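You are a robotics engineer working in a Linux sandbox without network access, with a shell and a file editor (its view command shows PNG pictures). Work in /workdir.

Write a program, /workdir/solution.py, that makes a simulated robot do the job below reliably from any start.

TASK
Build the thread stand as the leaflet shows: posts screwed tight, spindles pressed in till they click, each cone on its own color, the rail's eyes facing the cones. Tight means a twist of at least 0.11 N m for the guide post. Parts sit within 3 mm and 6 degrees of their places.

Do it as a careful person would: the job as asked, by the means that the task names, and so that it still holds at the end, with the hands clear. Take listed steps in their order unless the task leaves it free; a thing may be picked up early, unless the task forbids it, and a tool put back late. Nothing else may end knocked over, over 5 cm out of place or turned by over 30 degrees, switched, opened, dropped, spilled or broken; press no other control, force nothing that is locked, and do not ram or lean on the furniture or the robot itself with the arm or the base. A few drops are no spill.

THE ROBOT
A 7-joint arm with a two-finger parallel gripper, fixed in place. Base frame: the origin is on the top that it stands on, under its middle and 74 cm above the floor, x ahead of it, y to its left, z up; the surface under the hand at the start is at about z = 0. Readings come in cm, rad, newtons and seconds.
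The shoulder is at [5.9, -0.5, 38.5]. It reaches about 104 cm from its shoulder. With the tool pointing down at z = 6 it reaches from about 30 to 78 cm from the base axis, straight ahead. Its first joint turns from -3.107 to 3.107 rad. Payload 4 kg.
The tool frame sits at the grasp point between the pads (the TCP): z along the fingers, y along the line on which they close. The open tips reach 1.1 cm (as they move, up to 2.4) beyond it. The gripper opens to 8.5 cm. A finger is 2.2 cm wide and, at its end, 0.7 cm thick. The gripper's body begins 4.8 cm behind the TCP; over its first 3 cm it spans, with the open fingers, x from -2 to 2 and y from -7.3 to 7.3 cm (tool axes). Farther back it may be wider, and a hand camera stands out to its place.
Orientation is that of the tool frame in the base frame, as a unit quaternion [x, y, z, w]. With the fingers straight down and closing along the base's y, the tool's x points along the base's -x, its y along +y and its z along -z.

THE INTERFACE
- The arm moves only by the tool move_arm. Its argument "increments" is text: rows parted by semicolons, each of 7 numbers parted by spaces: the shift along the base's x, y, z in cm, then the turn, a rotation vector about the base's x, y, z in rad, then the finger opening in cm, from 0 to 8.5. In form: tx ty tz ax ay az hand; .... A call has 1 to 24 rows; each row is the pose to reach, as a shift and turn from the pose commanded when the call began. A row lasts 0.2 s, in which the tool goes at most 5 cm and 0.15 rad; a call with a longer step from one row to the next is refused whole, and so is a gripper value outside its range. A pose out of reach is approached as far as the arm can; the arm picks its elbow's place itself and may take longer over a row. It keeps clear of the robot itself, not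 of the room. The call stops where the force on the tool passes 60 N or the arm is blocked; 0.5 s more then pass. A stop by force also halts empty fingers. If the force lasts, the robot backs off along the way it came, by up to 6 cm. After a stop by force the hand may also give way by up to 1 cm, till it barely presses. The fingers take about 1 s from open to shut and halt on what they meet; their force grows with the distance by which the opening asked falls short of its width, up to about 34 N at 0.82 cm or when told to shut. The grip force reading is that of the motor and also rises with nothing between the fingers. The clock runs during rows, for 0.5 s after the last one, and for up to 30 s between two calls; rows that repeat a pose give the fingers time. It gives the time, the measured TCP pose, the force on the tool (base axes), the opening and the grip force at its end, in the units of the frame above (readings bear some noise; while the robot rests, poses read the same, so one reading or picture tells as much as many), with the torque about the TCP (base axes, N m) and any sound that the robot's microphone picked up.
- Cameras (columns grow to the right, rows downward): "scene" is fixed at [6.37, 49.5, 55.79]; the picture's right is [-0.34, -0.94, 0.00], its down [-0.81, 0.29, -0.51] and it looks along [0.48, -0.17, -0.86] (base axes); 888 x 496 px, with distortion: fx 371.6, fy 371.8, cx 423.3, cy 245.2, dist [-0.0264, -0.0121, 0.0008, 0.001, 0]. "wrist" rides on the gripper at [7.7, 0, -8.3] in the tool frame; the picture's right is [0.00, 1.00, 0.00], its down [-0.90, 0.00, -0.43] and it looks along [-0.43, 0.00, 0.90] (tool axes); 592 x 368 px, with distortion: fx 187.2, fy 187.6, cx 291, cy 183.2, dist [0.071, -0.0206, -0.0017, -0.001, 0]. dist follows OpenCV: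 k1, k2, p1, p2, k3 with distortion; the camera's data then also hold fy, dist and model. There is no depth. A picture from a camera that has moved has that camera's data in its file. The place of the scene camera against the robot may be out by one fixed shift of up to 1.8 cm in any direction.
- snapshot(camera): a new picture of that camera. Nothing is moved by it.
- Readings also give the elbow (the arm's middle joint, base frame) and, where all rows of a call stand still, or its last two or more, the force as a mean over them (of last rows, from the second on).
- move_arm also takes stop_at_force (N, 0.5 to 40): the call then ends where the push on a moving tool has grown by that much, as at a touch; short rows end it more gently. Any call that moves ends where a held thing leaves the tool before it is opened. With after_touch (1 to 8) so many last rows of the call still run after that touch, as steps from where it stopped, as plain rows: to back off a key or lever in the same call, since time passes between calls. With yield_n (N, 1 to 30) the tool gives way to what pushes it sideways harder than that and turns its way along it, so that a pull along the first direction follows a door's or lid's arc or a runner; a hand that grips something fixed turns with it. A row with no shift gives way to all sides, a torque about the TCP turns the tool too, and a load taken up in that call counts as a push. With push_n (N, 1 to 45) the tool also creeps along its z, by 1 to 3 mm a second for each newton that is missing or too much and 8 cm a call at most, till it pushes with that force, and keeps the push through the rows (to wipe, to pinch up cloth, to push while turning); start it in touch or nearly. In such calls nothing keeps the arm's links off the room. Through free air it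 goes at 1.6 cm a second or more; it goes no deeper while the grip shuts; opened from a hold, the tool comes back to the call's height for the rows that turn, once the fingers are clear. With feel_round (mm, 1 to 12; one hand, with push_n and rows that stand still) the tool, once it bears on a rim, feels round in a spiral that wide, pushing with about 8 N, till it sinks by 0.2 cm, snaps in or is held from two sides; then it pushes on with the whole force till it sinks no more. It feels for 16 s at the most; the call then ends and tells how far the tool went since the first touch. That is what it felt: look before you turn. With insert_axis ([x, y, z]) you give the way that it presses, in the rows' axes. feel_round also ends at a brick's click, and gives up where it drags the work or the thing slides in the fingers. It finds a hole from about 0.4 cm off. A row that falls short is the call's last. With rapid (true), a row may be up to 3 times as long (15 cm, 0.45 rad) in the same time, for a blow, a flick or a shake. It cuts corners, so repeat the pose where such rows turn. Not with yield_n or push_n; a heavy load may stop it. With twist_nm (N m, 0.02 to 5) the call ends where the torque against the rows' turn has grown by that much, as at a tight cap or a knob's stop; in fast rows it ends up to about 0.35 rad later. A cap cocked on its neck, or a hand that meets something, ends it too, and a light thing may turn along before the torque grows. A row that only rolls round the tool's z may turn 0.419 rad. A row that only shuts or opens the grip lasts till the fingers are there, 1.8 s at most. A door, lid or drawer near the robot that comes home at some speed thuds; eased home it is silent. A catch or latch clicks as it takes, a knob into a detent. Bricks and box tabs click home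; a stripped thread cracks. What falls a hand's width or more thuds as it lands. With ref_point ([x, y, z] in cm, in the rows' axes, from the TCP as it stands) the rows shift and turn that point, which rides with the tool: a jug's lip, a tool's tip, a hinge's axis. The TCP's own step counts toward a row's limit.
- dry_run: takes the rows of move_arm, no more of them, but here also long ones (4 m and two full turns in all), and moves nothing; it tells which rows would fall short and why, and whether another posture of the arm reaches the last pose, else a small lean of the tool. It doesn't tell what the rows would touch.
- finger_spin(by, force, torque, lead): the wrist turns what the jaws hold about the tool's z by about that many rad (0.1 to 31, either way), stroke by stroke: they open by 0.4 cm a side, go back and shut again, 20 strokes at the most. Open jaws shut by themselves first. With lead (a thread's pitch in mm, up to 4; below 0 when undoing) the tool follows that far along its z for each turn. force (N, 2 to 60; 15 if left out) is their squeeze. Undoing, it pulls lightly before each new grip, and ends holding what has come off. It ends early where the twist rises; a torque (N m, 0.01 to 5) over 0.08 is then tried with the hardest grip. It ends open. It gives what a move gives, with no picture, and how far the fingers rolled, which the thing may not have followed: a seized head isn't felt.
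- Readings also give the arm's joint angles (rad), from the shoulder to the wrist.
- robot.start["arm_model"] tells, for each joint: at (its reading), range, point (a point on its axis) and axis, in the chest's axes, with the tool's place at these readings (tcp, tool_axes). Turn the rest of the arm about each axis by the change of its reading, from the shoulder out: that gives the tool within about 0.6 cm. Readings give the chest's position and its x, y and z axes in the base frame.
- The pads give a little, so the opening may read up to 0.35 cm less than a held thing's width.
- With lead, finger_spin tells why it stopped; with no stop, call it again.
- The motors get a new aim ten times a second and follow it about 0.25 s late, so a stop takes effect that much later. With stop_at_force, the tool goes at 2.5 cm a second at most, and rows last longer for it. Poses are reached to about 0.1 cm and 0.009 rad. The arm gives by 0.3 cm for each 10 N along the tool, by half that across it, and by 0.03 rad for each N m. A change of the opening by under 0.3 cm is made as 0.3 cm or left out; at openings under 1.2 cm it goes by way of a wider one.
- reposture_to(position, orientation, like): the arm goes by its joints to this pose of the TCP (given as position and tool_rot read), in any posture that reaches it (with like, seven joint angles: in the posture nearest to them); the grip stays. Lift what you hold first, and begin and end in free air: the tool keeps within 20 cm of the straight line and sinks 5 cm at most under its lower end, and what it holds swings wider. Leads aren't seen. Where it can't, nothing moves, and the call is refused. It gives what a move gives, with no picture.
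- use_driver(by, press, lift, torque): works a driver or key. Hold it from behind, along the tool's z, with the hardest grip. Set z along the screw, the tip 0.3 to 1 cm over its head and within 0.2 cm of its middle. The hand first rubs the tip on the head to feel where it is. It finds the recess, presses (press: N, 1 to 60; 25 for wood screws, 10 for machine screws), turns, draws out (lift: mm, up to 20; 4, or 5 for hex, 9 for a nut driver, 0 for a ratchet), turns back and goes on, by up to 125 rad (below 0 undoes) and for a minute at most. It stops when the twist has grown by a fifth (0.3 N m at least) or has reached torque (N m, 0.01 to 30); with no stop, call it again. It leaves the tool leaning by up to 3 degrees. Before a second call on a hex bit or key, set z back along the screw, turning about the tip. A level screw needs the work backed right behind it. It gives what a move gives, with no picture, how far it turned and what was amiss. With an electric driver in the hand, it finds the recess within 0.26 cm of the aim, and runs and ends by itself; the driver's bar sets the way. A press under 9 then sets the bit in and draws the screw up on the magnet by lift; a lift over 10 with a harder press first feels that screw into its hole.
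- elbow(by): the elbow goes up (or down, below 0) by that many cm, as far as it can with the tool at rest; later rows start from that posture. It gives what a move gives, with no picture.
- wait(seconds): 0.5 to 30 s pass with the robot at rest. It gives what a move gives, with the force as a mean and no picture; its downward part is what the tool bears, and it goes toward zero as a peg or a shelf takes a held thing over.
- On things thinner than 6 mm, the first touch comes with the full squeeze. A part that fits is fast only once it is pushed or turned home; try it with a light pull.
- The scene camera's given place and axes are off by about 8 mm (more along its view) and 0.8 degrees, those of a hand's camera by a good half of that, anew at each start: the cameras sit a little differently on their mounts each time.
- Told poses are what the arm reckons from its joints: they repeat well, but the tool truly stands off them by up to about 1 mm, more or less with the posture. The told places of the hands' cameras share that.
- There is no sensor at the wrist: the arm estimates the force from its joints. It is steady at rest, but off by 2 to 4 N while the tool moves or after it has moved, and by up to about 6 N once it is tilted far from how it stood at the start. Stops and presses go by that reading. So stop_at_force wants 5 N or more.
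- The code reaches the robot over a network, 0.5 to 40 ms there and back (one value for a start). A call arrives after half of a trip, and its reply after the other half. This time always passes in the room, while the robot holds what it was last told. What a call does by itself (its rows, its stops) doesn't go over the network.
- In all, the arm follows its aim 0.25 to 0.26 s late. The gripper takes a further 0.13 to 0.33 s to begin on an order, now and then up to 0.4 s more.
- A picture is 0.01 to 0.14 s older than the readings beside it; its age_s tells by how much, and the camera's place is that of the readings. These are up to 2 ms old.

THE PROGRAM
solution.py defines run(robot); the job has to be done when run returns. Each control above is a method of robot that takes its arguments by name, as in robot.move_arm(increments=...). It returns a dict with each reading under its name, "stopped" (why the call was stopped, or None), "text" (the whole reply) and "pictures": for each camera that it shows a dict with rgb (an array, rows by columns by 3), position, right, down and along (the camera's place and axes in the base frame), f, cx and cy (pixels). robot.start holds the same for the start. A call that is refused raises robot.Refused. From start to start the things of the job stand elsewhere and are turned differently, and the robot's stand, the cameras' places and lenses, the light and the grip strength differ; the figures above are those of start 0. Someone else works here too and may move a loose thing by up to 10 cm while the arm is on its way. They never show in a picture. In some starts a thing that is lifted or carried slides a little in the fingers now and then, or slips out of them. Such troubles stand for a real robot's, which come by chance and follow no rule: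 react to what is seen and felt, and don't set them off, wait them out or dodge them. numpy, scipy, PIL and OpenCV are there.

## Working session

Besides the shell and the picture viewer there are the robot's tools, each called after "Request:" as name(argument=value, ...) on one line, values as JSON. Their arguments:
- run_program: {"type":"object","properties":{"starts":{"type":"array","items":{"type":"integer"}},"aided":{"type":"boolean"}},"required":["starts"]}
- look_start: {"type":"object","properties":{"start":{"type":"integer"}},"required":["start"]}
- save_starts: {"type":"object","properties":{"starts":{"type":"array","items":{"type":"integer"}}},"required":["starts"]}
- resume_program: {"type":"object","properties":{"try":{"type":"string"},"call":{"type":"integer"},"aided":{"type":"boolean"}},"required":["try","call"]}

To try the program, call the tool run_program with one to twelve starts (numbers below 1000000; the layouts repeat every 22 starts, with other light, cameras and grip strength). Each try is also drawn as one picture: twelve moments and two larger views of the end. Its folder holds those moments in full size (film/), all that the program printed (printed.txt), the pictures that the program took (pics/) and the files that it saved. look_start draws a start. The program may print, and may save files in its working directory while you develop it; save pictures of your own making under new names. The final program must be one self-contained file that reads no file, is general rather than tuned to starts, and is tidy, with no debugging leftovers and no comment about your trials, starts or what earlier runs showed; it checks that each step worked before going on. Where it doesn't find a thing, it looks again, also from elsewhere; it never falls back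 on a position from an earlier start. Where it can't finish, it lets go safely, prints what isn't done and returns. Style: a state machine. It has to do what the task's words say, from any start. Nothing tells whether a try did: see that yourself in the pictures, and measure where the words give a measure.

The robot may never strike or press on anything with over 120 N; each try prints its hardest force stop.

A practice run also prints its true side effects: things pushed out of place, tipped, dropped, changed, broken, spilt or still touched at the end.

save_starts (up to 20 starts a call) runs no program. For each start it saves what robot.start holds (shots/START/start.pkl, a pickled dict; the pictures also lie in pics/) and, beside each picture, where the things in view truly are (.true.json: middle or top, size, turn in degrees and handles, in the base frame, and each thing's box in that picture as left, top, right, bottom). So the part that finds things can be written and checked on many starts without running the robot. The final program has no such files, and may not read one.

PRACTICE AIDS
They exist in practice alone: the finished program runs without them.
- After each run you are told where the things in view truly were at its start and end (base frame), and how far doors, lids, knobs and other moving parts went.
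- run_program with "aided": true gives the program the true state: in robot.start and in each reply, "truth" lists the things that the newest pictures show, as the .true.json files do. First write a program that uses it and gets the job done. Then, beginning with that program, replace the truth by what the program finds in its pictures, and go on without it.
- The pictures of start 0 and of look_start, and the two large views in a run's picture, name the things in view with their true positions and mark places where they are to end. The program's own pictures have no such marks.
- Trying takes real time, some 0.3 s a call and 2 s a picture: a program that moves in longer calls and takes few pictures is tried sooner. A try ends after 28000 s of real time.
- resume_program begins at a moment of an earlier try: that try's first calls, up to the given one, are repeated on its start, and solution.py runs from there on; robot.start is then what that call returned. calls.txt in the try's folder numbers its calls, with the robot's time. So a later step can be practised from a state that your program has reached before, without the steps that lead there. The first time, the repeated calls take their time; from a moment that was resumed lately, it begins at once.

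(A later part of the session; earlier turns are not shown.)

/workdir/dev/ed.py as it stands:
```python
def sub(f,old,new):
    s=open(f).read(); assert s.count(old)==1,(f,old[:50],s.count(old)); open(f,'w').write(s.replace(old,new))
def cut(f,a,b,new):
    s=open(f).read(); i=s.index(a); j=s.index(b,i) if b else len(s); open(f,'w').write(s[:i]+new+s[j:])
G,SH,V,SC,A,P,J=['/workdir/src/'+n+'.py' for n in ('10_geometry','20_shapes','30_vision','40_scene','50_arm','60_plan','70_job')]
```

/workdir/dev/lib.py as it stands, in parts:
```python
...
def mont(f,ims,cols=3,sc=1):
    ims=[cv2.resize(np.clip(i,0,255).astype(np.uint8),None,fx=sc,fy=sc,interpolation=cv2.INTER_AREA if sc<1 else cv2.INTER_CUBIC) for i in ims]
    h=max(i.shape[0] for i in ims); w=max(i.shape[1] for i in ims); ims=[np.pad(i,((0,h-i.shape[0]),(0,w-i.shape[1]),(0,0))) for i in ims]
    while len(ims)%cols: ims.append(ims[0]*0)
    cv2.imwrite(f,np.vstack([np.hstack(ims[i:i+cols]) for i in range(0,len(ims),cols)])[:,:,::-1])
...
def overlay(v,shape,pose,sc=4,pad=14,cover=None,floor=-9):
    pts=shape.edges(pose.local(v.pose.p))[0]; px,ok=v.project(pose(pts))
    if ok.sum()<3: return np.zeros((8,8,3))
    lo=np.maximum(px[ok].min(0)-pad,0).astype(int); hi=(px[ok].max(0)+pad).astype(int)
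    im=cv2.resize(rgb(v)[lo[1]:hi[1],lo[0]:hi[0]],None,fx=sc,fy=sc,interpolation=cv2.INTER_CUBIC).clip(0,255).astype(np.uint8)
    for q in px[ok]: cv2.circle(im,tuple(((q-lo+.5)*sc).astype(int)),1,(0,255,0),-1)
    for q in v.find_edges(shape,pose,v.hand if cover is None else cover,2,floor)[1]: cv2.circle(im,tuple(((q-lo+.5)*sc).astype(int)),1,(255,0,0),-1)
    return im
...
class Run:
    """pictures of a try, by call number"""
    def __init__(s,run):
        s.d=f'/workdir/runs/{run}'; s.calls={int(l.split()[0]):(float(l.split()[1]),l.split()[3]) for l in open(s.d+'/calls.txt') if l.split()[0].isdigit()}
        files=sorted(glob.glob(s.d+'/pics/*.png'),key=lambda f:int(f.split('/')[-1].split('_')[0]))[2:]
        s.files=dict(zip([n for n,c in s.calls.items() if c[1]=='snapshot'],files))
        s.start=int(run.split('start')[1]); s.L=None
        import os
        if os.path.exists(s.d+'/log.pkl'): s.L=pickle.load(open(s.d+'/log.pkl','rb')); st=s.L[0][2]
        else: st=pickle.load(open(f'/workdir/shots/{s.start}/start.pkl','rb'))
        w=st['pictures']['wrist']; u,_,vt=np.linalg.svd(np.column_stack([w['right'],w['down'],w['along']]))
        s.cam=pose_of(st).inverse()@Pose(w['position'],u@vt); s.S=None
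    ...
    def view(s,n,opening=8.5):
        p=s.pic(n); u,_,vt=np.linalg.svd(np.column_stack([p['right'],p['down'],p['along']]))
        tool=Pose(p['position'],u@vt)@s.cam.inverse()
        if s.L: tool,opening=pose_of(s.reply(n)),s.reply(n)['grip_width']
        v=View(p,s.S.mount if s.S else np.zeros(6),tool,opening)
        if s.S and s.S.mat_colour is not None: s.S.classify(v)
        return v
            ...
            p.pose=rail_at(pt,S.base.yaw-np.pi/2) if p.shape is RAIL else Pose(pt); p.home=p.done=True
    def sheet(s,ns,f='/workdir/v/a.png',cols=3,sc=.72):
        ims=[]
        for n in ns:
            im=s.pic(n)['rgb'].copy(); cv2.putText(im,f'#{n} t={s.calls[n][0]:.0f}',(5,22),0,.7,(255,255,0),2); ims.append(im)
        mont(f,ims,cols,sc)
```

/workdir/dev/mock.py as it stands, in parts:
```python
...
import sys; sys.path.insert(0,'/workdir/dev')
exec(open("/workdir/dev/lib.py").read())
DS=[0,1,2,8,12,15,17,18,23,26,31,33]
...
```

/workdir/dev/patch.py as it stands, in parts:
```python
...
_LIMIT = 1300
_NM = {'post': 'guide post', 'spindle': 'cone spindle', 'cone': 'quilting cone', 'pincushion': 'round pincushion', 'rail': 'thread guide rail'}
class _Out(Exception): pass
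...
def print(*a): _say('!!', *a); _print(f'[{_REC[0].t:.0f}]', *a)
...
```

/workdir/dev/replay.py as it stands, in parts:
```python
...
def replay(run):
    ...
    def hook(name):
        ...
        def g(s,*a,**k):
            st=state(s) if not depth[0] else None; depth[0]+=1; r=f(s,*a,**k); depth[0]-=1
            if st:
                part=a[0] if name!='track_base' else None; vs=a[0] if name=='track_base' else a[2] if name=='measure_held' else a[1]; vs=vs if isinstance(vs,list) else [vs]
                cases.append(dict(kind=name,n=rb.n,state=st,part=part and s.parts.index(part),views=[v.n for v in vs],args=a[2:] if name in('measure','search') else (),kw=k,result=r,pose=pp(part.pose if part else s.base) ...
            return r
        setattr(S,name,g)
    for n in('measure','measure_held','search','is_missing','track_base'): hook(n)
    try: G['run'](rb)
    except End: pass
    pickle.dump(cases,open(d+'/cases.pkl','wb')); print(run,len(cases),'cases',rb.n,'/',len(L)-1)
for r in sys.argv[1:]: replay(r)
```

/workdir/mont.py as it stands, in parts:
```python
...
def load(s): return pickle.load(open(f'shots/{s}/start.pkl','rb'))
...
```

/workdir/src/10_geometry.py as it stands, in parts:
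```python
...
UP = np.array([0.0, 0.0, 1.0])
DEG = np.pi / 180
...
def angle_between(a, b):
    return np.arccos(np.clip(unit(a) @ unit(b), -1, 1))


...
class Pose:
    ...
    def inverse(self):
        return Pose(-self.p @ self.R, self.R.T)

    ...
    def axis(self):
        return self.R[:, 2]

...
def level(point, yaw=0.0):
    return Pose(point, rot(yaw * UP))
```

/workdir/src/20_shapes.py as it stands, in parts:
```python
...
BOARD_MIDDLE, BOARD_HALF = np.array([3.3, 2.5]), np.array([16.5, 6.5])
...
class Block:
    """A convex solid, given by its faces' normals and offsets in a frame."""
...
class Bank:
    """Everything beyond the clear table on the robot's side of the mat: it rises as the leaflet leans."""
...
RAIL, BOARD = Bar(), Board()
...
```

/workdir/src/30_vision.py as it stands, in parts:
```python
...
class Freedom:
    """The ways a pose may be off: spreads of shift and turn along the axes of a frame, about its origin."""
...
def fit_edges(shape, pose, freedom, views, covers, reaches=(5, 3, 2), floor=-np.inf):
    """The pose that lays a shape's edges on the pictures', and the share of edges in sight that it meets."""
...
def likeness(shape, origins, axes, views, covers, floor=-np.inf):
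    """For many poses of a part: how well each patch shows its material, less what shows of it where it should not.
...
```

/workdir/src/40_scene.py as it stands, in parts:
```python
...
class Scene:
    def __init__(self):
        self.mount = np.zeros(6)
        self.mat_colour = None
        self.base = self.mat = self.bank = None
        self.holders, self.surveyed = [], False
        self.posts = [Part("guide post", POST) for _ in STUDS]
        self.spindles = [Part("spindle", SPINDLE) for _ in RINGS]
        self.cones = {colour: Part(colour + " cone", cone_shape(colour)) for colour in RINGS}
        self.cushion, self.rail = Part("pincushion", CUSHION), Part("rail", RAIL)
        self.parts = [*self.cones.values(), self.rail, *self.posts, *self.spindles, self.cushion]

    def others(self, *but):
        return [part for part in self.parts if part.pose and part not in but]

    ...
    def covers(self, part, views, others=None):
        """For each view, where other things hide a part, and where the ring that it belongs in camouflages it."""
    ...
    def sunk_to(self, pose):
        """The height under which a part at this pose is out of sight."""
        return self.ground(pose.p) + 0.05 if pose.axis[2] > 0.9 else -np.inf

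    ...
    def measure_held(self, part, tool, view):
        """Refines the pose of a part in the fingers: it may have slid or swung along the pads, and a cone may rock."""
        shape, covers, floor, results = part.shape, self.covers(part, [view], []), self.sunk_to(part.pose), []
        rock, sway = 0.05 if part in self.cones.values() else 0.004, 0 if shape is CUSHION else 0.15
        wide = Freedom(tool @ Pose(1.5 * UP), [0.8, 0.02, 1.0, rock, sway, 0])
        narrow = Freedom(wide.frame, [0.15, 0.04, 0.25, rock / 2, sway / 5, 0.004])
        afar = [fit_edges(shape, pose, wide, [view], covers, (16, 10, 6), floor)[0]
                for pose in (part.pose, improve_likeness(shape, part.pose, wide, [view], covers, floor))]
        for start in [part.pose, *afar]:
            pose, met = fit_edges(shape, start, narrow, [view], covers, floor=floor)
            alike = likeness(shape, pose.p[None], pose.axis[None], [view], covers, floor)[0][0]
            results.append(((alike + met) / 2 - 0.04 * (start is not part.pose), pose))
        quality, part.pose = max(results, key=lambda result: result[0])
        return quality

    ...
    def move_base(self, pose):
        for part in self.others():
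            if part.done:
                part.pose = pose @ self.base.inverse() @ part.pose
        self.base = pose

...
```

```bash
cd /workdir; cat > dev/cases.py <<'E'
exec(open('/workdir/dev/lib.py').read())
_NM = {'post': 'guide post', 'spindle': 'cone spindle', 'cone': 'quilting cone', 'pincushion': 'round pincushion', 'rail': 'thread guide rail'}
RUNS={}
def cases(run):
    if run not in RUNS:
        R=RUNS[run]=Run(run); R.cases=pickle.load(open(R.d+'/cases.pkl','rb'))
        for c in R.cases: c['run']=run
    return RUNS[run].cases
def ortho(q):
    u,_,vt=np.linalg.svd(q[1]); return Pose(q[0],u@vt)
def setup(c):
    R=RUNS[c['run']]; st=c['state']; S=R.S=Scene(); S.mount,S.mat_colour=st['mount'],st['mc']; S.base,S.mat=ortho(st['base']),ortho(st['mat']); S.bank=Bank(S.mat,*st['bank'])
    S.holders=[Block(Pose(*p),n,o) for p,n,o in st['holders']]; S.surveyed=True
    for p,(q,p.home,p.done) in zip(S.parts,st['parts']): p.pose=q and ortho(q)
    return S,(S.parts[c['part']] if c['part'] is not None else None),[R.view(n) for n in c['views']]
def sane(c): return abs(np.linalg.det(c['state']['base'][1])-1)<1e-3
def centre(p): return p.middle+(p.pose.R[:,0]*1.05 if p.shape is RAIL else 0)
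def truth(c,p):
    L=RUNS[c['run']].L; T=[t for n in c['views'] for t in L[n][2].get('truth',[]) if t['name']==_NM[p.name.split()[-1]]]
    return min(T,key=lambda t:np.linalg.norm(centre(p)-t['centre'])) if T else None
def bias(c):
    L=RUNS[c['run']].L; b=ortho(c['state']['base'])
    for n in range(c['n'],0,-1):
        for t in (L[n][2].get('truth',[]) if L[n][0]=='snapshot' else []):
            if 'base' in t['name']: return b([*BOARD_MIDDLE,-.7])-t['centre']
def report(c,p):
    if p.pose is None: return 'none'
    t=truth(c,p); tilt=angle_between(p.pose.axis,UP)/DEG
    return f"{centre(p).round(2)} err {(centre(p)-t['centre']-bias(c)).round(2)} tilt {tilt:.1f}/{t['tilt']}" if t else f'{centre(p)} no truth'
def case(run,n,kind,k=0): return [c for c in cases(run) if c['n']==n and c['kind']==kind][k]
ALL=[f'018_start{s}' for s in (0,1,2,5,6,11,15,17)]
E
cat > /tmp/h1.py <<'E'
exec(open('/workdir/dev/cases.py').read())
ims=[]
for run,n in (('018_start15',93),('018_start5',296),('018_start0',189),('018_start15',224)):
    c=case(run,n,'measure_held'); S,p,(v,)=setup(c); before=p.pose; print(run,n,'before',report(c,p)); 
    a=overlay(v,p.shape,before,4,20)
    cov=S.covers(p,[v],[]); fl=S.sunk_to(before)
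    nar=Freedom(v.tool@Pose(1.5*UP),[0.15,0.04,0.25,.002,.03,.004]); pose,met=fit_edges(p.shape,before,nar,[v],cov,floor=fl); p.pose=pose
    print('  narrow',met,likeness(p.shape,pose.p[None],pose.axis[None],[v],cov,fl),report(c,p)); p.pose=before
    q=S.measure_held(p,v.tool,v); print('  ',q,report(c,p),likeness(p.shape,p.pose.p[None],p.pose.axis[None],[v],cov,fl)); ims+=[a,overlay(v,p.shape,p.pose,4,20)]
mont('/workdir/v/a.png',ims,4)
E
python3 /tmp/h1.py
```

```text
018_start15 93 before [38.73 43.39 14.86] err [ 0.03  0.04 -0.02] tilt 0.3/1
  narrow 0.6477272727272727 (array([0.549]), array([0.707])) [38.66 43.27 14.81] err [-0.04 -0.08 -0.07] tilt 0.6/1
   0.6396764885667152 [37.74 43.04 13.77] err [-0.96 -0.31 -1.11] tilt 5.9/1 (array([0.585]), array([0.786]))
018_start5 296 before [32.45 44.76 14.85] err [-0.2  -0.06 -0.02] tilt 0.4/1
  narrow 0.0 (array([0.267]), array([0.408])) [32.45 44.76 14.85] err [-0.2  -0.06 -0.02] tilt 0.4/1
   0.7246565051012499 [32.29 44.46 15.  ] err [-0.37 -0.36  0.13] tilt 4.9/1 (array([0.57]), array([0.202]))
018_start0 189 before [37.7  37.08  9.69] err [0.07 0.09 0.09] tilt 0.3/0
  narrow 0.9629629629629629 (array([0.6]), array([0.829])) [37.86 36.73  9.88] err [ 0.23 -0.26  0.28] tilt 0.3/0
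   0.7817127851873955 [37.86 36.73  9.88] err [ 0.23 -0.26  0.28] tilt 0.3/0 (array([0.6]), array([0.829]))
018_start15 224 before [45.82 45.54  9.19] err [ 0.01 -0.12  0.62] tilt 0.8/0
  narrow 0.3717948717948718 (array([0.466]), array([0.282])) [45.76 45.64  9.38] err [-0.05 -0.01  0.8 ] tilt 0.3/0
   0.5670985969943295 [45.46 45.85  8.73] err [-0.35  0.19  0.15] tilt 4.5/0 (array([0.591]), array([0.327]))
```

View /workdir/v/a.png

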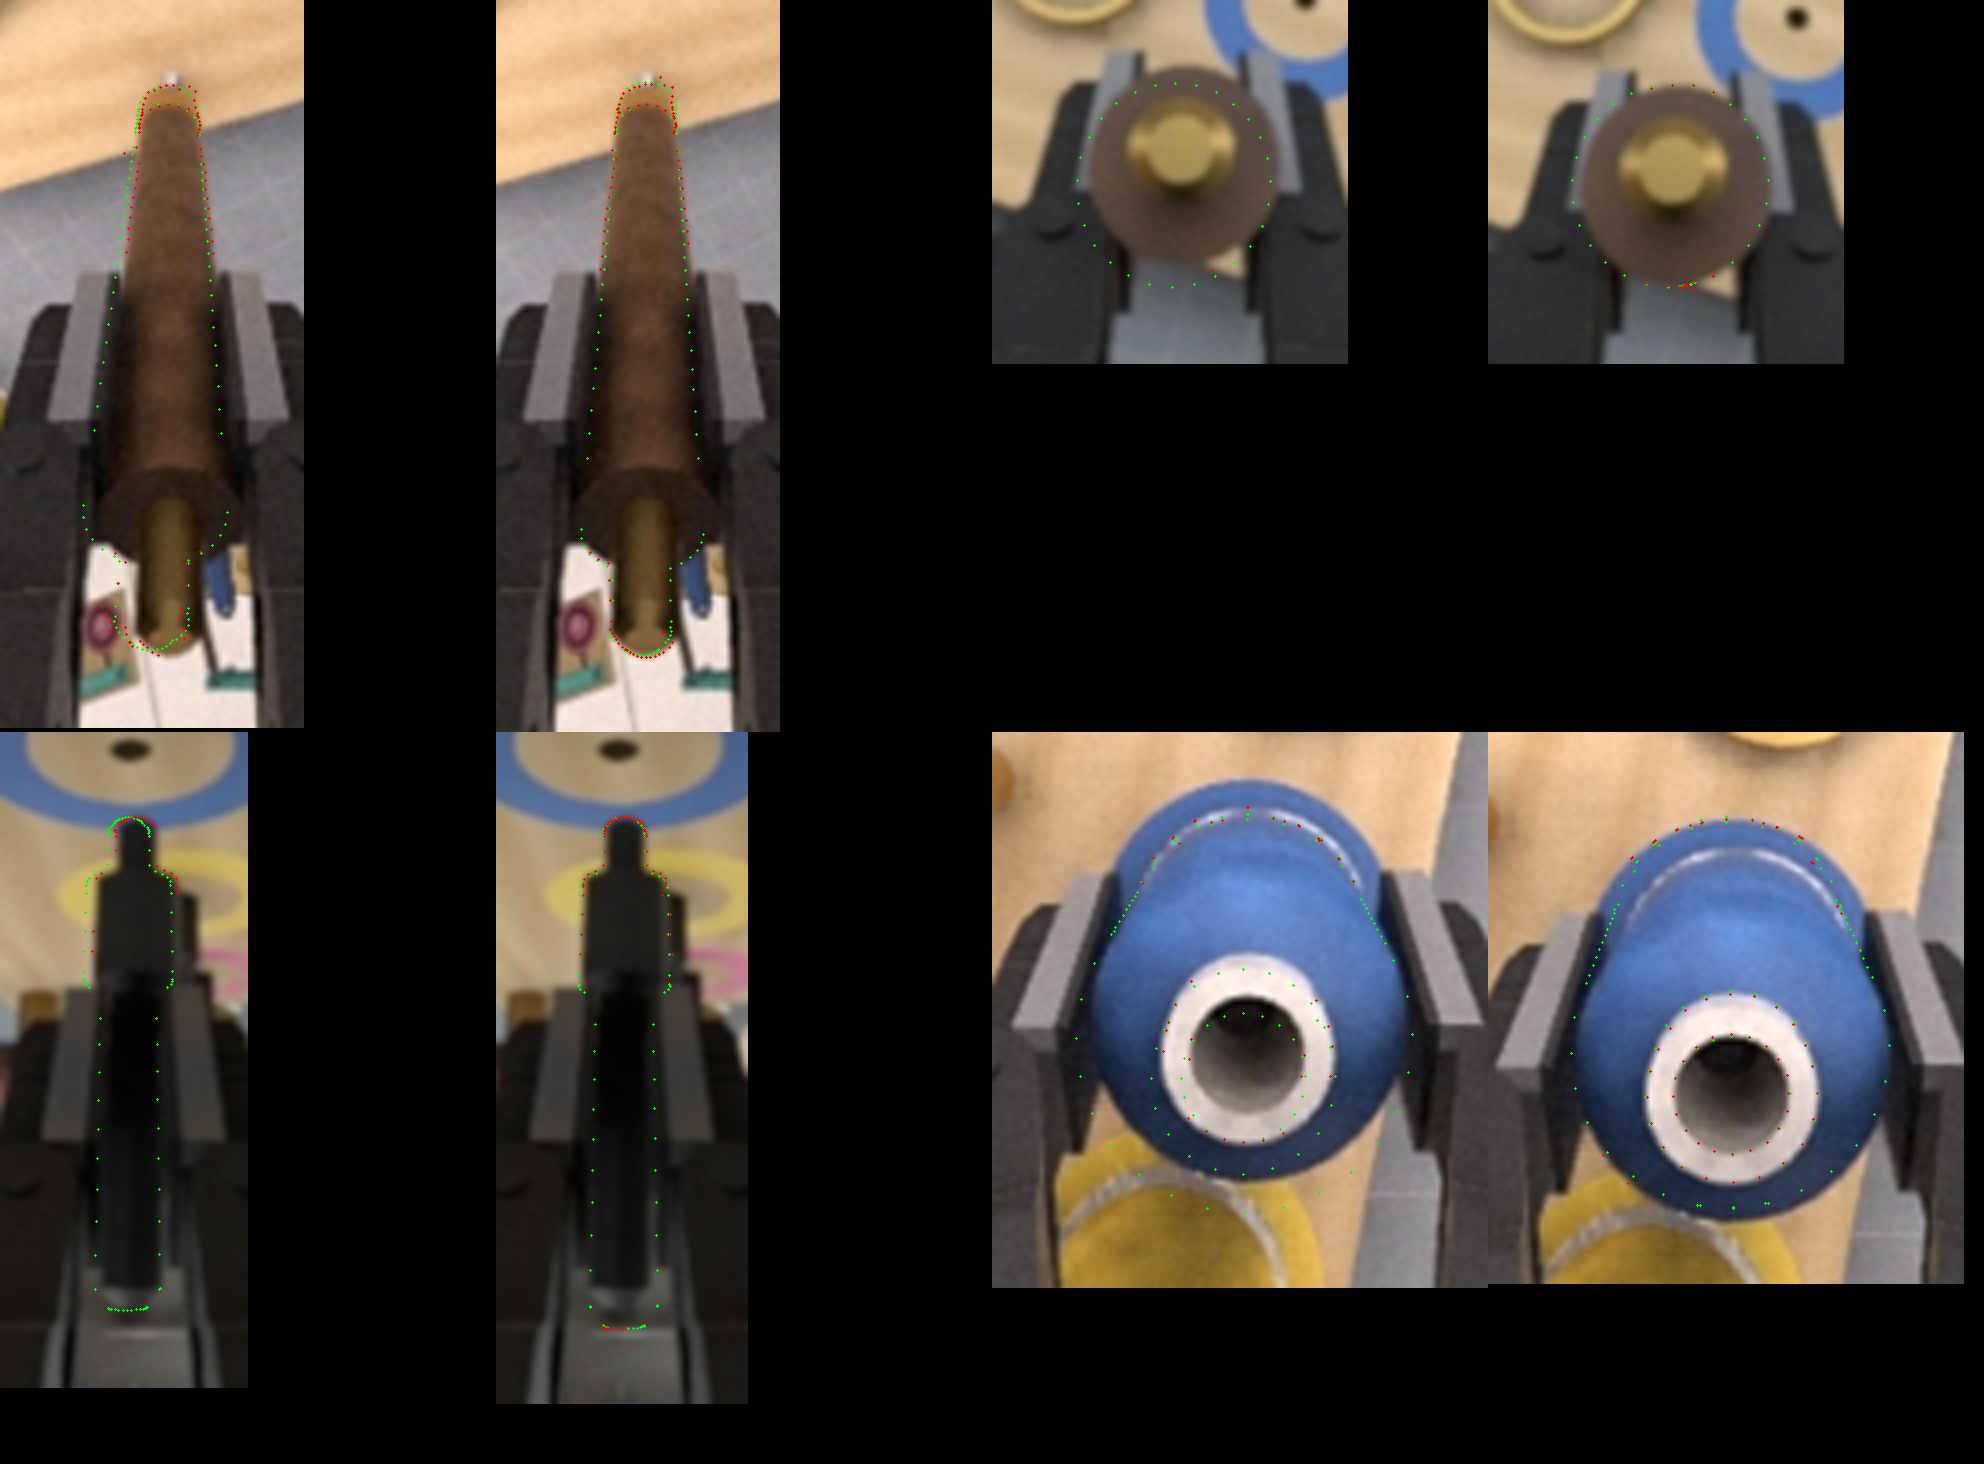

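```bash
cd /workdir; cat > /tmp/h2.py <<'E'
exec(open('/workdir/dev/cases.py').read())
def errs(c,p):
    t=truth(c,p); tilt=angle_between(p.pose.axis,UP)/DEG
    if p.shape is RAIL: tilt=np.arccos(abs(p.pose.R[2,1]))/DEG
    return np.r_[c['views'] and tool.R.T@(centre(p)-t['centre']-bias(c)),tilt-t['tilt']]
if len(sys.argv)>1: exec(open(sys.argv[1]).read())
E={}
for run in ALL:
    for c in cases(run):
        if c['kind']=='measure_held' and not(run.endswith('t5') and 90<c['n']<200):
            S,p,(v,)=setup(c); tool=v.tool; e0=errs(c,p); q=S.measure_held(p,v.tool,v); e1=errs(c,p)
            E.setdefault(p.name.split()[-1],[]).append(np.r_[e0,e1])
            if np.abs(e0[:3]).max()>.22 or np.abs(e1[:3]).max()>.2 or max(abs(e0[3]),abs(e1[3]))>1.3: print(run[4:],c['n'],c['caller'][:5],p.name,'prior',e0.round(2),'fit',e1.round(2),f'{q:.2f}')
for k,e in E.items(): e=np.array(e); print(k,len(e),'median prior',np.median(np.abs(e[:,:4]),0),'fit',np.median(np.abs(e[:,4:]),0),'mean fit',e[:,4:].mean(0),'rms',np.sqrt((e[:,4:]**2).mean(0)))
E
python3 /tmp/h2.py
```

```text
start0 189 measu spindle prior [-0.07 -0.11 -0.05  0.31] fit [ 0.07  0.03 -0.44  0.26] 0.78
start0 193 measu spindle prior [ 0.38 -0.02 -0.34 -0.51] fit [ 0.18 -0.09 -0.26  0.77] 0.66
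start0 195 measu spindle prior [ 0.13 -0.13 -0.27  0.56] fit [ 0.15 -0.14 -0.33  0.14] 0.74
start0 307 measu rail prior [-0.1   0.12 -0.05 -1.84] fit [ 0.07  0.01  0.07 -1.47] 0.86
start1 53 measu guide post prior [-0.01 -0.04 -0.3  -0.94] fit [-0.04 -0.02 -0.07 -0.39] 0.82
start1 161 measu pink cone prior [-0.07  0.   -0.12  0.15] fit [ 0.02  0.1  -0.15  1.89] 0.59
start5 296 measu guide post prior [-0.13 -0.14 -0.08 -0.56] fit [-0.28 -0.14 -0.42  3.85] 0.72
start6 232 measu rail prior [ 0.04  0.13  0.13 -2.64] fit [ 0.03  0.04  0.02 -2.59] 0.84
start6 237 measu rail prior [ 0.14  0.08  0.06 -1.7 ] fit [ 0.08  0.09  0.08 -1.67] 0.81
start11 213 measu blue cone prior [ 0.28  0.02 -0.06  0.41] fit [ 0.03 -0.01 -0.03  0.23] 0.87
start15 93 measu guide post prior [ 0.03 -0.03  0.02 -0.73] fit [-1.01  0.06  1.11  4.9 ] 0.64
start15 97 measu guide post prior [-0.97  0.03  1.12 -5.94] fit [-0.46  0.06  0.56 -2.97] 0.71
start15 224 measu blue cone prior [ 0.2  -0.08 -0.59  0.8 ] fit [ 0.41 -0.11  0.04  4.49] 0.57
start15 282 measu rail prior [-0.04 -0.    0.2  -9.33] fit [-0.01  0.07 -0.15 -8.39] 0.73
start15 330 measu rail prior [-0.01  0.   -0.08  3.49] fit [0.03 0.05 0.11 3.64] 0.88
start15 355 measu rail prior [-0.27  0.06 -0.07 -1.59] fit [-0.05  0.07  0.08 -1.45] 0.85
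start15 360 measu rail prior [-0.01  0.05  0.09 -1.44] fit [ 0.01  0.06  0.07 -1.51] 0.84
start17 156 measu pink cone prior [-0.04  0.01 -0.11 -1.82] fit [-0.06  0.07 -0.02 -0.49] 0.80
start17 268 measu pincushion prior [ 0.33  0.13 -0.35  0.28] fit [ 0.27  0.13 -0.42  0.28] 0.64
start17 272 measu pincushion prior [ 0.17  0.07 -0.46 -0.18] fit [ 0.08  0.04 -0.17 -0.18] 0.56
post 17 median prior [0.087 0.118 0.079 0.558] fit [0.045 0.064 0.056 0.315] mean fit [-0.111  0.029  0.066  0.236] rms [0.281 0.08  0.324 1.711]
spindle 26 median prior [0.056 0.112 0.054 0.213] fit [0.041 0.059 0.039 0.218] mean fit [ 0.01   0.031 -0.019  0.278] rms [0.068 0.075 0.129 0.338]
cone 20 median prior [0.078 0.085 0.052 0.238] fit [0.045 0.062 0.042 0.378] mean fit [ 0.032 -0.005 -0.039  0.653] rms [0.105 0.073 0.055 1.188]
pincushion 6 median prior [0.15  0.132 0.145 0.209] fit [0.095 0.064 0.134 0.213] mean fit [ 0.047  0.014 -0.088 -0.002] rms [0.136 0.077 0.205 0.341]
rail 10 median prior [0.068 0.059 0.075 1.644] fit [0.04  0.063 0.081 1.488] mean fit [ 0.03   0.037  0.052 -1.501] rms [0.05  0.069 0.088 3.171]
```

```bash
cd /workdir; python3 - <<'E'
exec(open('/workdir/dev/ed.py').read())
sub(SC,"wide = Freedom(tool @ Pose(1.5 * UP), [0.8, 0.02, 1.0, rock, sway, 0])","wide = Freedom(tool @ Pose(1.5 * UP), [0.8, 0.1, 1.0, rock, sway, 0])")
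sub(SC,"narrow = Freedom(wide.frame, [0.15, 0.04, 0.25, rock / 2, sway / 5, 0.004])","narrow = Freedom(wide.frame, [0.08, 0.08, 0.08, rock / 2, sway / 8, 0.004])")
sub(SC,"0.04 * (start is not part.pose)","0.06 * (start is not part.pose)")
sub(SC,"""        for part in self.others():
            if part.done:
                part.pose = pose @ self.base.inverse() @ part.pose
        self.base = pose""","""        pose = level(pose.p, pose.yaw)
        for part in self.others():
            if part.done:
                part.pose = pose @ self.base.inverse() @ part.pose
        self.base = pose""")
E
python3 /tmp/h2.py
```

```text
start0 189 measu spindle prior [-0.07 -0.11 -0.05  0.31] fit [ 0.17  0.06 -0.51  2.64] 0.71
start0 193 measu spindle prior [ 0.38 -0.02 -0.34 -0.51] fit [ 0.21 -0.09 -0.29  0.68] 0.67
start0 195 measu spindle prior [ 0.13 -0.13 -0.27  0.56] fit [ 0.15 -0.14 -0.32  0.18] 0.74
start0 307 measu rail prior [-0.1   0.12 -0.05 -1.84] fit [ 0.06  0.01  0.06 -1.56] 0.84
start1 53 measu guide post prior [-0.01 -0.04 -0.3  -0.94] fit [ 0.02 -0.02 -0.15 -0.06] 0.82
start1 161 measu pink cone prior [-0.07  0.   -0.12  0.15] fit [ 0.02  0.11 -0.14  1.48] 0.55
start5 296 measu guide post prior [-0.13 -0.14 -0.08 -0.56] fit [-0.3  -0.1  -0.42  3.9 ] 0.70
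start6 232 measu rail prior [ 0.04  0.13  0.13 -2.64] fit [ 0.01  0.03  0.05 -2.59] 0.83
start6 237 measu rail prior [ 0.14  0.08  0.06 -1.7 ] fit [ 0.09  0.09  0.08 -1.66] 0.80
start11 213 measu blue cone prior [ 0.28  0.02 -0.06  0.41] fit [ 0.04 -0.02 -0.05  0.12] 0.89
start15 93 measu guide post prior [ 0.03 -0.03  0.02 -0.73] fit [-0.39  0.09  0.41  1.35] 0.66
start15 97 measu guide post prior [-0.97  0.03  1.12 -5.94] fit [-0.96  0.04  1.11 -5.83] 0.73
start15 224 measu blue cone prior [ 0.2  -0.08 -0.59  0.8 ] fit [ 0.46 -0.15 -0.03  4.37] 0.53
start15 282 measu rail prior [-0.04 -0.    0.2  -9.33] fit [-0.11  0.12  0.22 -9.3 ] 0.74
start15 330 measu rail prior [-0.01  0.   -0.08  3.49] fit [0.04 0.06 0.08 3.6 ] 0.87
start15 355 measu rail prior [-0.27  0.06 -0.07 -1.59] fit [-0.08  0.07  0.07 -1.59] 0.86
start15 360 measu rail prior [-0.01  0.05  0.09 -1.44] fit [ 0.    0.06  0.08 -1.51] 0.84
start17 156 measu pink cone prior [-0.04  0.01 -0.11 -1.82] fit [-0.05  0.08 -0.03 -0.28] 0.81
start17 268 measu pincushion prior [ 0.33  0.13 -0.35  0.28] fit [ 0.26  0.13 -0.41  0.28] 0.64
start17 272 measu pincushion prior [ 0.17  0.07 -0.46 -0.18] fit [ 0.13  0.03 -0.24 -0.18] 0.55
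post 17 median prior [0.087 0.118 0.079 0.558] fit [0.049 0.076 0.081 0.267] mean fit [-0.071  0.033  0.019 -0.025] rms [0.266 0.075 0.314 1.759]
spindle 26 median prior [0.056 0.112 0.054 0.213] fit [0.041 0.061 0.042 0.271] mean fit [ 0.021  0.033 -0.032  0.387] rms [0.082 0.076 0.14  0.619]
cone 20 median prior [0.078 0.085 0.052 0.238] fit [0.045 0.058 0.044 0.313] mean fit [ 0.029 -0.002 -0.041  0.638] rms [0.118 0.075 0.053 1.14 ]
pincushion 6 median prior [0.15  0.132 0.145 0.209] fit [0.098 0.045 0.122 0.213] mean fit [ 0.063  0.019 -0.103 -0.003] rms [0.135 0.068 0.208 0.34 ]
rail 10 median prior [0.068 0.059 0.075 1.644] fit [0.055 0.065 0.076 1.575] mean fit [ 0.014  0.042  0.088 -1.616] rms [0.062 0.076 0.099 3.419]
```

```bash
cd /workdir; ls; wc -l src/*; cat build.sh; cat src/10_geometry.py src/20_shapes.py
```

```text
__pycache__
build.sh
dev
mont.py
pics
runs
shots
show.sh
solution.py
src
start0
up.py
v
  102 src/10_geometry.py
  236 src/20_shapes.py
  304 src/30_vision.py
  245 src/40_scene.py
  224 src/50_arm.py
  226 src/60_plan.py
  439 src/70_job.py
 1776 total
#!/bin/bash
cd /workdir; cat src/*.py > solution.py
if [ "$1" != final ]; then cat dev/patch.py >> solution.py; fi
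python3 -m py_compile solution.py && wc -l solution.py
"""Builds the thread stand: posts, spindles, cones, pincushion, rail.

Lengths are in cm, angles in rad, forces in N, all in the robot's base frame.
"""
import re
from itertools import islice

import cv2
import numpy as np
from scipy.ndimage import gaussian_filter1d, minimum_filter1d
from scipy.optimize import least_squares
from scipy.spatial.transform import Rotation

# ---------------------------------------------------------------- geometry

UP = np.array([0.0, 0.0, 1.0])
DEG = np.pi / 180


def unit(v):
    return v / (np.linalg.norm(v, axis=-1, keepdims=True) + 1e-12)


def wrap(angle):
    return (angle + np.pi) % (2 * np.pi) - np.pi


def rot(vector):
    return cv2.Rodrigues(np.asarray(vector, float))[0]


def rotvec(matrix):
    return Rotation.from_matrix(matrix).as_rotvec()


def heading(angle):
    return np.array([np.cos(angle), np.sin(angle), 0.0])


def bearing(vector):
    return np.arctan2(vector[1], vector[0])


def angle_between(a, b):
    return np.arccos(np.clip(unit(a) @ unit(b), -1, 1))


def swing(a, b):
    """The shortest rotation that takes direction a to direction b."""
    return rot(unit(np.cross(a, b) + [1e-9, 0, 0]) * angle_between(a, b))


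def at_height(point, z):
    return np.array([point[0], point[1], z])


def circle(x, y, z, radius, count):
    """Points on a level circle, and its tangents there."""
    t = np.linspace(0, 2 * np.pi, count, endpoint=False)
    return (np.c_[x + radius * np.cos(t), y + radius * np.sin(t), z + 0 * t],
            np.c_[-np.sin(t), np.cos(t), 0 * t])


def grid(*axes):
    return np.stack(np.meshgrid(*axes, indexing="ij"), -1).reshape(-1, len(axes))


class Pose:
    def __init__(self, p, R=np.eye(3)):
        self.p, self.R = np.array(p, float), np.array(R, float)

    def __call__(self, points):
        return np.asarray(points, float) @ self.R.T + self.p

    def __matmul__(self, other):
        return Pose(self(other.p), self.R @ other.R)

    def local(self, points):
        return (np.asarray(points, float) - self.p) @ self.R

    def inverse(self):
        return Pose(-self.p @ self.R, self.R.T)

    def shifted(self, shift):
        return Pose(self.p + shift, self.R)

    def nudged(self, step):
        """Shifted by step[:3] and turned by step[3:], both in its own axes."""
        return Pose(self(step[:3]), self.R @ rot(step[3:6]))

    @property
    def axis(self):
        return self.R[:, 2]

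    @property
    def yaw(self):
        return bearing(self.R[:, 0])


def level(point, yaw=0.0):
    return Pose(point, rot(yaw * UP))


# ---------------------------------------------------------------- the things

MAT_TOP, HOLDER_TOP, BASE_TOP = 1.3, 2.7, 3.9
MAT_HALF = np.array([44.0, 19.0])  # its y points to the robot's side
LEAFLET_TOP, LEAFLET_LEAN = 27.0, 66 * DEG
# The base's frame: origin in the yellow ring, x toward the brass ring, y toward the studs.
BOARD_MIDDLE, BOARD_HALF = np.array([3.3, 2.5]), np.array([16.5, 6.5])
RINGS = {"pink": (-8.21, 0.0), "yellow": (0.0, 0.0), "blue": (8.21, 0.0)}
RING_RADII = (2.1, 3.5)
STUDS = ((-10.21, 7.02), (10.21, 7.02))
STUD_HEIGHT, THREAD = 1.2, 0.4  # the thread takes a post down the last of the way
BRASS_RING, BRASS_RADIUS, BRASS_HEIGHT = (16.15, 0.5), 2.75, 0.8


class Block:
    """A convex solid, given by its faces' normals and offsets in a frame."""

    def __init__(self, pose, normals, offsets):
        self.pose, self.normals, self.offsets = pose, np.array(normals, float), np.array(offsets, float)

    @classmethod
    def between(cls, pose, low, high):
        return cls(pose, np.vstack([np.eye(3), -np.eye(3)]), np.r_[high, -np.array(low)])

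    def distance(self, points):
        return (self.pose.local(points) @ self.normals.T - self.offsets).max(-1)


class Bank:
    """Everything beyond the clear table on the robot's side of the mat: it rises as the leaflet leans."""

    def __init__(self, mat, stations, clear):
        self.mat, self.stations, self.clear = mat, stations, clear

    def distance(self, points):
        q = self.mat.local(points)
        front = MAT_HALF[1] + np.interp(q[..., 0], self.stations, self.clear)
        return np.maximum((front - q[..., 1]) * np.sin(LEAFLET_LEAN) + points[..., 2] * np.cos(LEAFLET_LEAN),
                          points[..., 2] - LEAFLET_TOP)


class Lathe:
    """A round part along its z.

    The profile lists (height, radius, material above), where "any" is any colour but the part's own and a "shaded"
    stretch is seldom seen; body is the span of heights in the part's own colours; marks are circles that show on it:
    (height, radius, way out as radial and axial, material within).
    """

    def __init__(self, profile, body, marks=()):
        self.h, self.r = np.array([row[:2] for row in profile], float).T
        self.h += 1e-4 * np.arange(len(profile))
        self.materials = [row[2] for row in profile]
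        self.length = self.h[-1]
        self.body, self.marks = body, marks
        self.colours = sorted(set(self.materials) - {"any", "shaded"})
        h, r, rows = np.r_[0, self.h, self.length], np.r_[0, self.r, 0], []
        for i, material in enumerate([self.materials[0], *self.materials]):
            rise, flare = h[i + 1] - h[i], r[i + 1] - r[i]
            width = np.hypot(rise, flare)
            turns = np.array([-50, 0, 50] if rise > 2 * abs(flare) else [-135, -45, 45, 135]) * DEG
            steps = min(int(np.ceil(width / 0.9)), 10)
            for t, turn in grid((np.arange(steps) + 0.5) / steps, turns):
                radius = r[i] + t * flare
                rows.append(((h[i] + t * rise, radius, turn, rise / width, -flare / width,
                              radius * width / steps * (turns[1] - turns[0])), material))
        self.patches, self.patch_materials = map(np.array, zip(*rows))

    def radius(self, h):
        return np.interp(h, self.h, self.r)

    def distance(self, points):
        rho, h = np.hypot(points[..., 0], points[..., 1])[..., None], points[..., 2:]
        nearest = np.clip(h, self.h[:-1], self.h[1:])
        return np.hypot(np.maximum(rho - self.radius(nearest), 0), h - nearest).min(-1)

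    def pieces(self):
        """Point sets whose hulls make up the part."""
        rims = [circle(0, 0, h, r, 14)[0] for h, r in zip(self.h, self.r)]
        return [np.vstack(pair) for pair in zip(rims, rims[1:])]

    def balls(self):
        """Rows of x, y, z, radius that fill the part."""
        if self.r.max() < 1:
            h = np.linspace(self.r[0], self.length - self.r[-1], 12)
            return np.c_[0 * h, 0 * h, h, self.radius(h)]
        rims = [circle(0, 0, h, self.radius(h) - 0.5, 10)[0] for h in np.linspace(0.5, self.length - 0.6, 4)]
        return np.c_[np.vstack(rims), np.full(40, 0.5)]

    def hides(self, points, directions):
        steps = np.geomspace(0.12, self.length, 22)[:, None, None]
        q = points + steps * directions
        within = (q[..., 2] > 0) & (q[..., 2] < self.length)
        return (within & (np.hypot(q[..., 0], q[..., 1]) < self.radius(q[..., 2]) - 0.015)).any(0)

    def edges(self, eye):
        """Edge points seen from the eye: (points, tangents, ways out, material within)."""
        rows = []
        rho, phi = np.hypot(*eye[:2]), bearing(eye)
        for i, material in enumerate(self.materials[:-1]):
            rise, flare = self.h[i + 1] - self.h[i], self.r[i + 1] - self.r[i]
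            cosine = (self.r[i] + flare / rise * (eye[2] - self.h[i])) / (rho + 1e-9)
            if rise > 0.5 and abs(cosine) < 1:
                for side in (-1, 1):
                    out = heading(phi + side * np.arccos(cosine))
                    for t in np.linspace(0.1, 0.9, int(3 + 1.5 * rise)):
                        rows.append((out * (self.r[i] + t * flare) + UP * (self.h[i] + t * rise),
                                     out * flare + UP * rise, out, material))
        for i, (h, r) in enumerate(zip(self.h, self.r)):
            lean = UP * np.sign(h - self.length / 2) * 0.7
            material = self.materials[min(i, len(self.h) - 2)]
            rows += [(p, t, np.cross(t, UP) + lean, material) for p, t in zip(*circle(0, 0, h, r, 28))]
        outline = len(rows)
        for h, r, radial, axial, material in self.marks:
            rows += [(p, t, radial * np.cross(t, UP) + axial * UP, material) for p, t in zip(*circle(0, 0, h, r, 20))
                     if (h, material) != (self.h[-1].round(1), "vivid") or (eye - p) @ np.cross(t, UP) < 1]
        points, tangents, outs, materials = map(np.array, zip(*rows))
        to_eye = unit(eye - points)
        keep = ~self.hides(points, to_eye)
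        keep[:outline] &= ~self.hides(points, -to_eye)[:outline]
        return points[keep], tangents[keep], outs[keep], materials[keep]


class Bar(Lathe):
    """The rail: z along it, x toward its eyes, y along its two holes. Its colour is judged on the rod within it."""

    half, holes, eyes = np.array([1.2, 0.65]), (1.4, 21.8), (3.39, 11.6, 19.81)

    def __init__(self):
        super().__init__([(0, 0.6, "teal"), (23.2, 0.6, "teal")], body=(0, 23.2))
        self.block = Block.between(Pose([0, 0, 0]), [*-self.half, 0], [*self.half, self.length])
        self.hole_centres = np.outer(self.holes, UP)

    def radius(self, h):
        return np.full_like(h, self.half[0], float)

    def distance(self, points):
        eyes = [np.linalg.norm(points - [2.3, 0, h], axis=-1) - 1.0 for h in self.eyes]
        return np.min([self.block.distance(points), *eyes], 0)

    def pieces(self):
        return [grid(self.half[0] * np.array([-1, 1]), self.half[1] * np.array([-1, 1]), [h, h + self.length / 4])
                for h in np.arange(4) * self.length / 4]

    def balls(self):
        centres = np.vstack([grid([-0.55, 0.55], [0], np.linspace(0.65, self.length - 0.65, 16)),
                             grid([2.5], [0], self.eyes)])
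        return np.c_[centres, np.full(len(centres), 0.65)]

    def edges(self, eye):
        axes, half = np.eye(3), np.r_[self.half, self.length / 2]
        middle, rows = UP * half[2], []
        for a, b, along in ((0, 1, 2), (0, 2, 1), (1, 2, 0)):
            for sa, sb in grid([-1, 1], [-1, 1]):
                corner = middle + sa * half[a] * axes[a] + sb * half[b] * axes[b]
                if (sa * (eye - corner)[a] > 0) != (sb * (eye - corner)[b] > 0):
                    rows += [(corner + t * half[along] * axes[along], axes[along], sa * axes[a] + sb * axes[b], "teal")
                             for t in np.linspace(-0.85, 0.85, 30 if along == 2 else 6)]
        face = np.sign(eye[1]) * half[1]
        for h in self.holes:
            for p, t in zip(*circle(0, 0, 0, 0.45, 12)):
                rows.append(([p[0], face, h + p[1]], [t[0], 0, t[1]], [-p[0], 0, -p[1]], "any"))
        for h, radius in grid(self.eyes, [0.48, 0.72]):
            if np.linalg.norm(eye - [2.6, 0, h]) < 16:
                for p, t in zip(*circle(0, 0, 0, radius, 14)):
                    out = np.sign(radius - 0.6) * np.array([p[0], 0, p[1]])
                    rows.append(([2.6 + p[0], 0, h + p[1]], [t[0], 0, t[1]], out, "warm"))
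        return tuple(map(np.array, zip(*rows)))


class Board:
    """The base's markings, as edges to measure it by."""

    def edges(self, eye):
        rows = []
        for colour, (x, y) in RINGS.items():
            for radius, side in zip(RING_RADII, (-1, 1)):
                rows += [(p, t, side * np.cross(t, UP), colour) for p, t in zip(*circle(x, y, 0, radius, 36))]
        for a in (0, 1):
            for side in (-1, 1):
                out, along = side * np.eye(3)[a], np.eye(3)[1 - a]
                edge = np.r_[BOARD_MIDDLE, 0] + out * BOARD_HALF[a]
                if (eye - edge) @ out < -0.5:
                    rows += [(edge + t * BOARD_HALF[1 - a] * along, along, out, "wood")
                             for t in np.linspace(-0.9, 0.9, int(2 * BOARD_HALF[1 - a]))]
        return tuple(map(np.array, zip(*rows)))


def cone_shape(colour):
    return Lathe([(0, 2.68, "any"), (0.3, 2.68, "shaded"), (0.3, 2.38, "shaded"), (0.76, 2.58, colour), (7.96, 2.05, colour),
                  (8.39, 1.8, colour), (8.69, 0.95, "any"), (9.4, 0.95, "any")], body=(0.76, 8.0),
                 marks=[(9.4, 0.64, -1, 0, "light"), (9.4, 0.95, -1, 0, "vivid"), (8.71, 0.95, -1, 1, "vivid"),
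                        (0, 1.05, -1, 0, "light"), (0.76, 2.58, 0.3, -1, "vivid")])


POST = Lathe([(0, 0.9, "any"), (1.6, 0.9, "brown"), (14.5, 0.9, "brown"), (14.5, 0.4, "any"), (15.85, 0.4, "any"),
              (16, 0.25, "any")], body=(1.6, 14.5), marks=[(1.6, 0.9, 0.3, -1, "brown")])
SPINDLE = Lathe([(0, 0.28, "black"), (0.15, 0.4, "black"), (1.3, 0.4, "black"), (1.3, 0.8, "black"),
                 (3.2, 0.8, "black"), (3.4, 0.5, "black"), (8.05, 0.5, "black"), (8.3, 0.3, "black")], body=(0, 8.3))
CUSHION = Lathe([(0, 2.19, "brown"), (2.0, 2.19, "shaded"), (2.0, 1.9, "red"), (2.7, 2.12, "red"), (3.15, 2.05, "red"),
                 (3.6, 1.7, "red"), (3.95, 1.15, "red"), (4.1, 0.3, "red")], body=(0, 3.2),
                marks=[(2.03, 1.91, 1, -0.5, "light")])
RAIL, BOARD = Bar(), Board()


def fingertip(opening):
    """How far the fingertips reach beyond the TCP."""
    return 2.4 - 0.093 * max(opening / 2 - 0.5, 0) ** 2


def hand_pieces(opening):
    """Point sets, in the tool's frame, whose hulls cover the hand in the wrist camera's picture."""
    y, z = opening / 2, fingertip(opening)
    pieces = [grid([-2, 2.1], [-2, 2], [-7, -4.9])]
    for side in ([1, 1, 1], [1, -1, 1]):
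        pad = grid([-1.1, 1.1], [y, y + 0.75], [z - 3.8, z])
        back = np.vstack([grid([-0.8, 0.8], [y + 0.7], [z - 0.5]), grid([-0.8, 0.8], [y + 0.5, y + 1.5], [z - 3.8])])
        joint = np.vstack([grid([-2, 2], [y, y + 1.3], [z - 3.9]), grid([-2, 2], [y - 0.2, y + 3.2], [z - 5.2])])
        pieces += [side * pad, side * back, side * np.vstack([joint, grid([-2, 2], [1.0, 6.5], [-8.0])])]
    return pieces


def hand_balls(opening):
    """Rows of x, y, z, radius that fill the hand and the wrist, in the tool's frame."""
    y, z = opening / 2, fingertip(opening)
    half = [(x, y + 0.38, z - back, 0.42) for x in (-0.7, 0, 0.7) for back in (0.4, 1.2, 2.2)]
    half += [(x, y + 0.8, z - 3.2, 0.8) for x in (-0.5, 0.5)]
    half += [(x, y + out, z - 5.0, 1.1) for x in (-1, 1) for out in (0.8, 2.2)]
    half += [(x, (y + 2.2 + 5.6) / 2 + 0.3, (z - 5.0 - 7.5) / 2, 1.3) for x in (-0.8, 0.8)]
    half += [(x, 5.4 + 0.15 * y, -7.8, 1.4) for x in (-0.7, 0.7)]
    body = [(0, 0, -10.5, 4.3), (0, 0, -14, 4.5), (0, 0, -18, 5), (0, 0, -22, 5), (0, 0, -26.5, 5.2), (0, 0, -31, 6),
            (5, 0, -10.5, 2.3), (8.2, -1.2, -9.8, 2.1), (8.2, 1.2, -9.8, 2.1),
            (5.5, -2.5, -18, 3), (5.5, 2.5, -18, 3)]
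    return np.vstack([half, np.array(half) * [1, -1, 1, 1], body])
```

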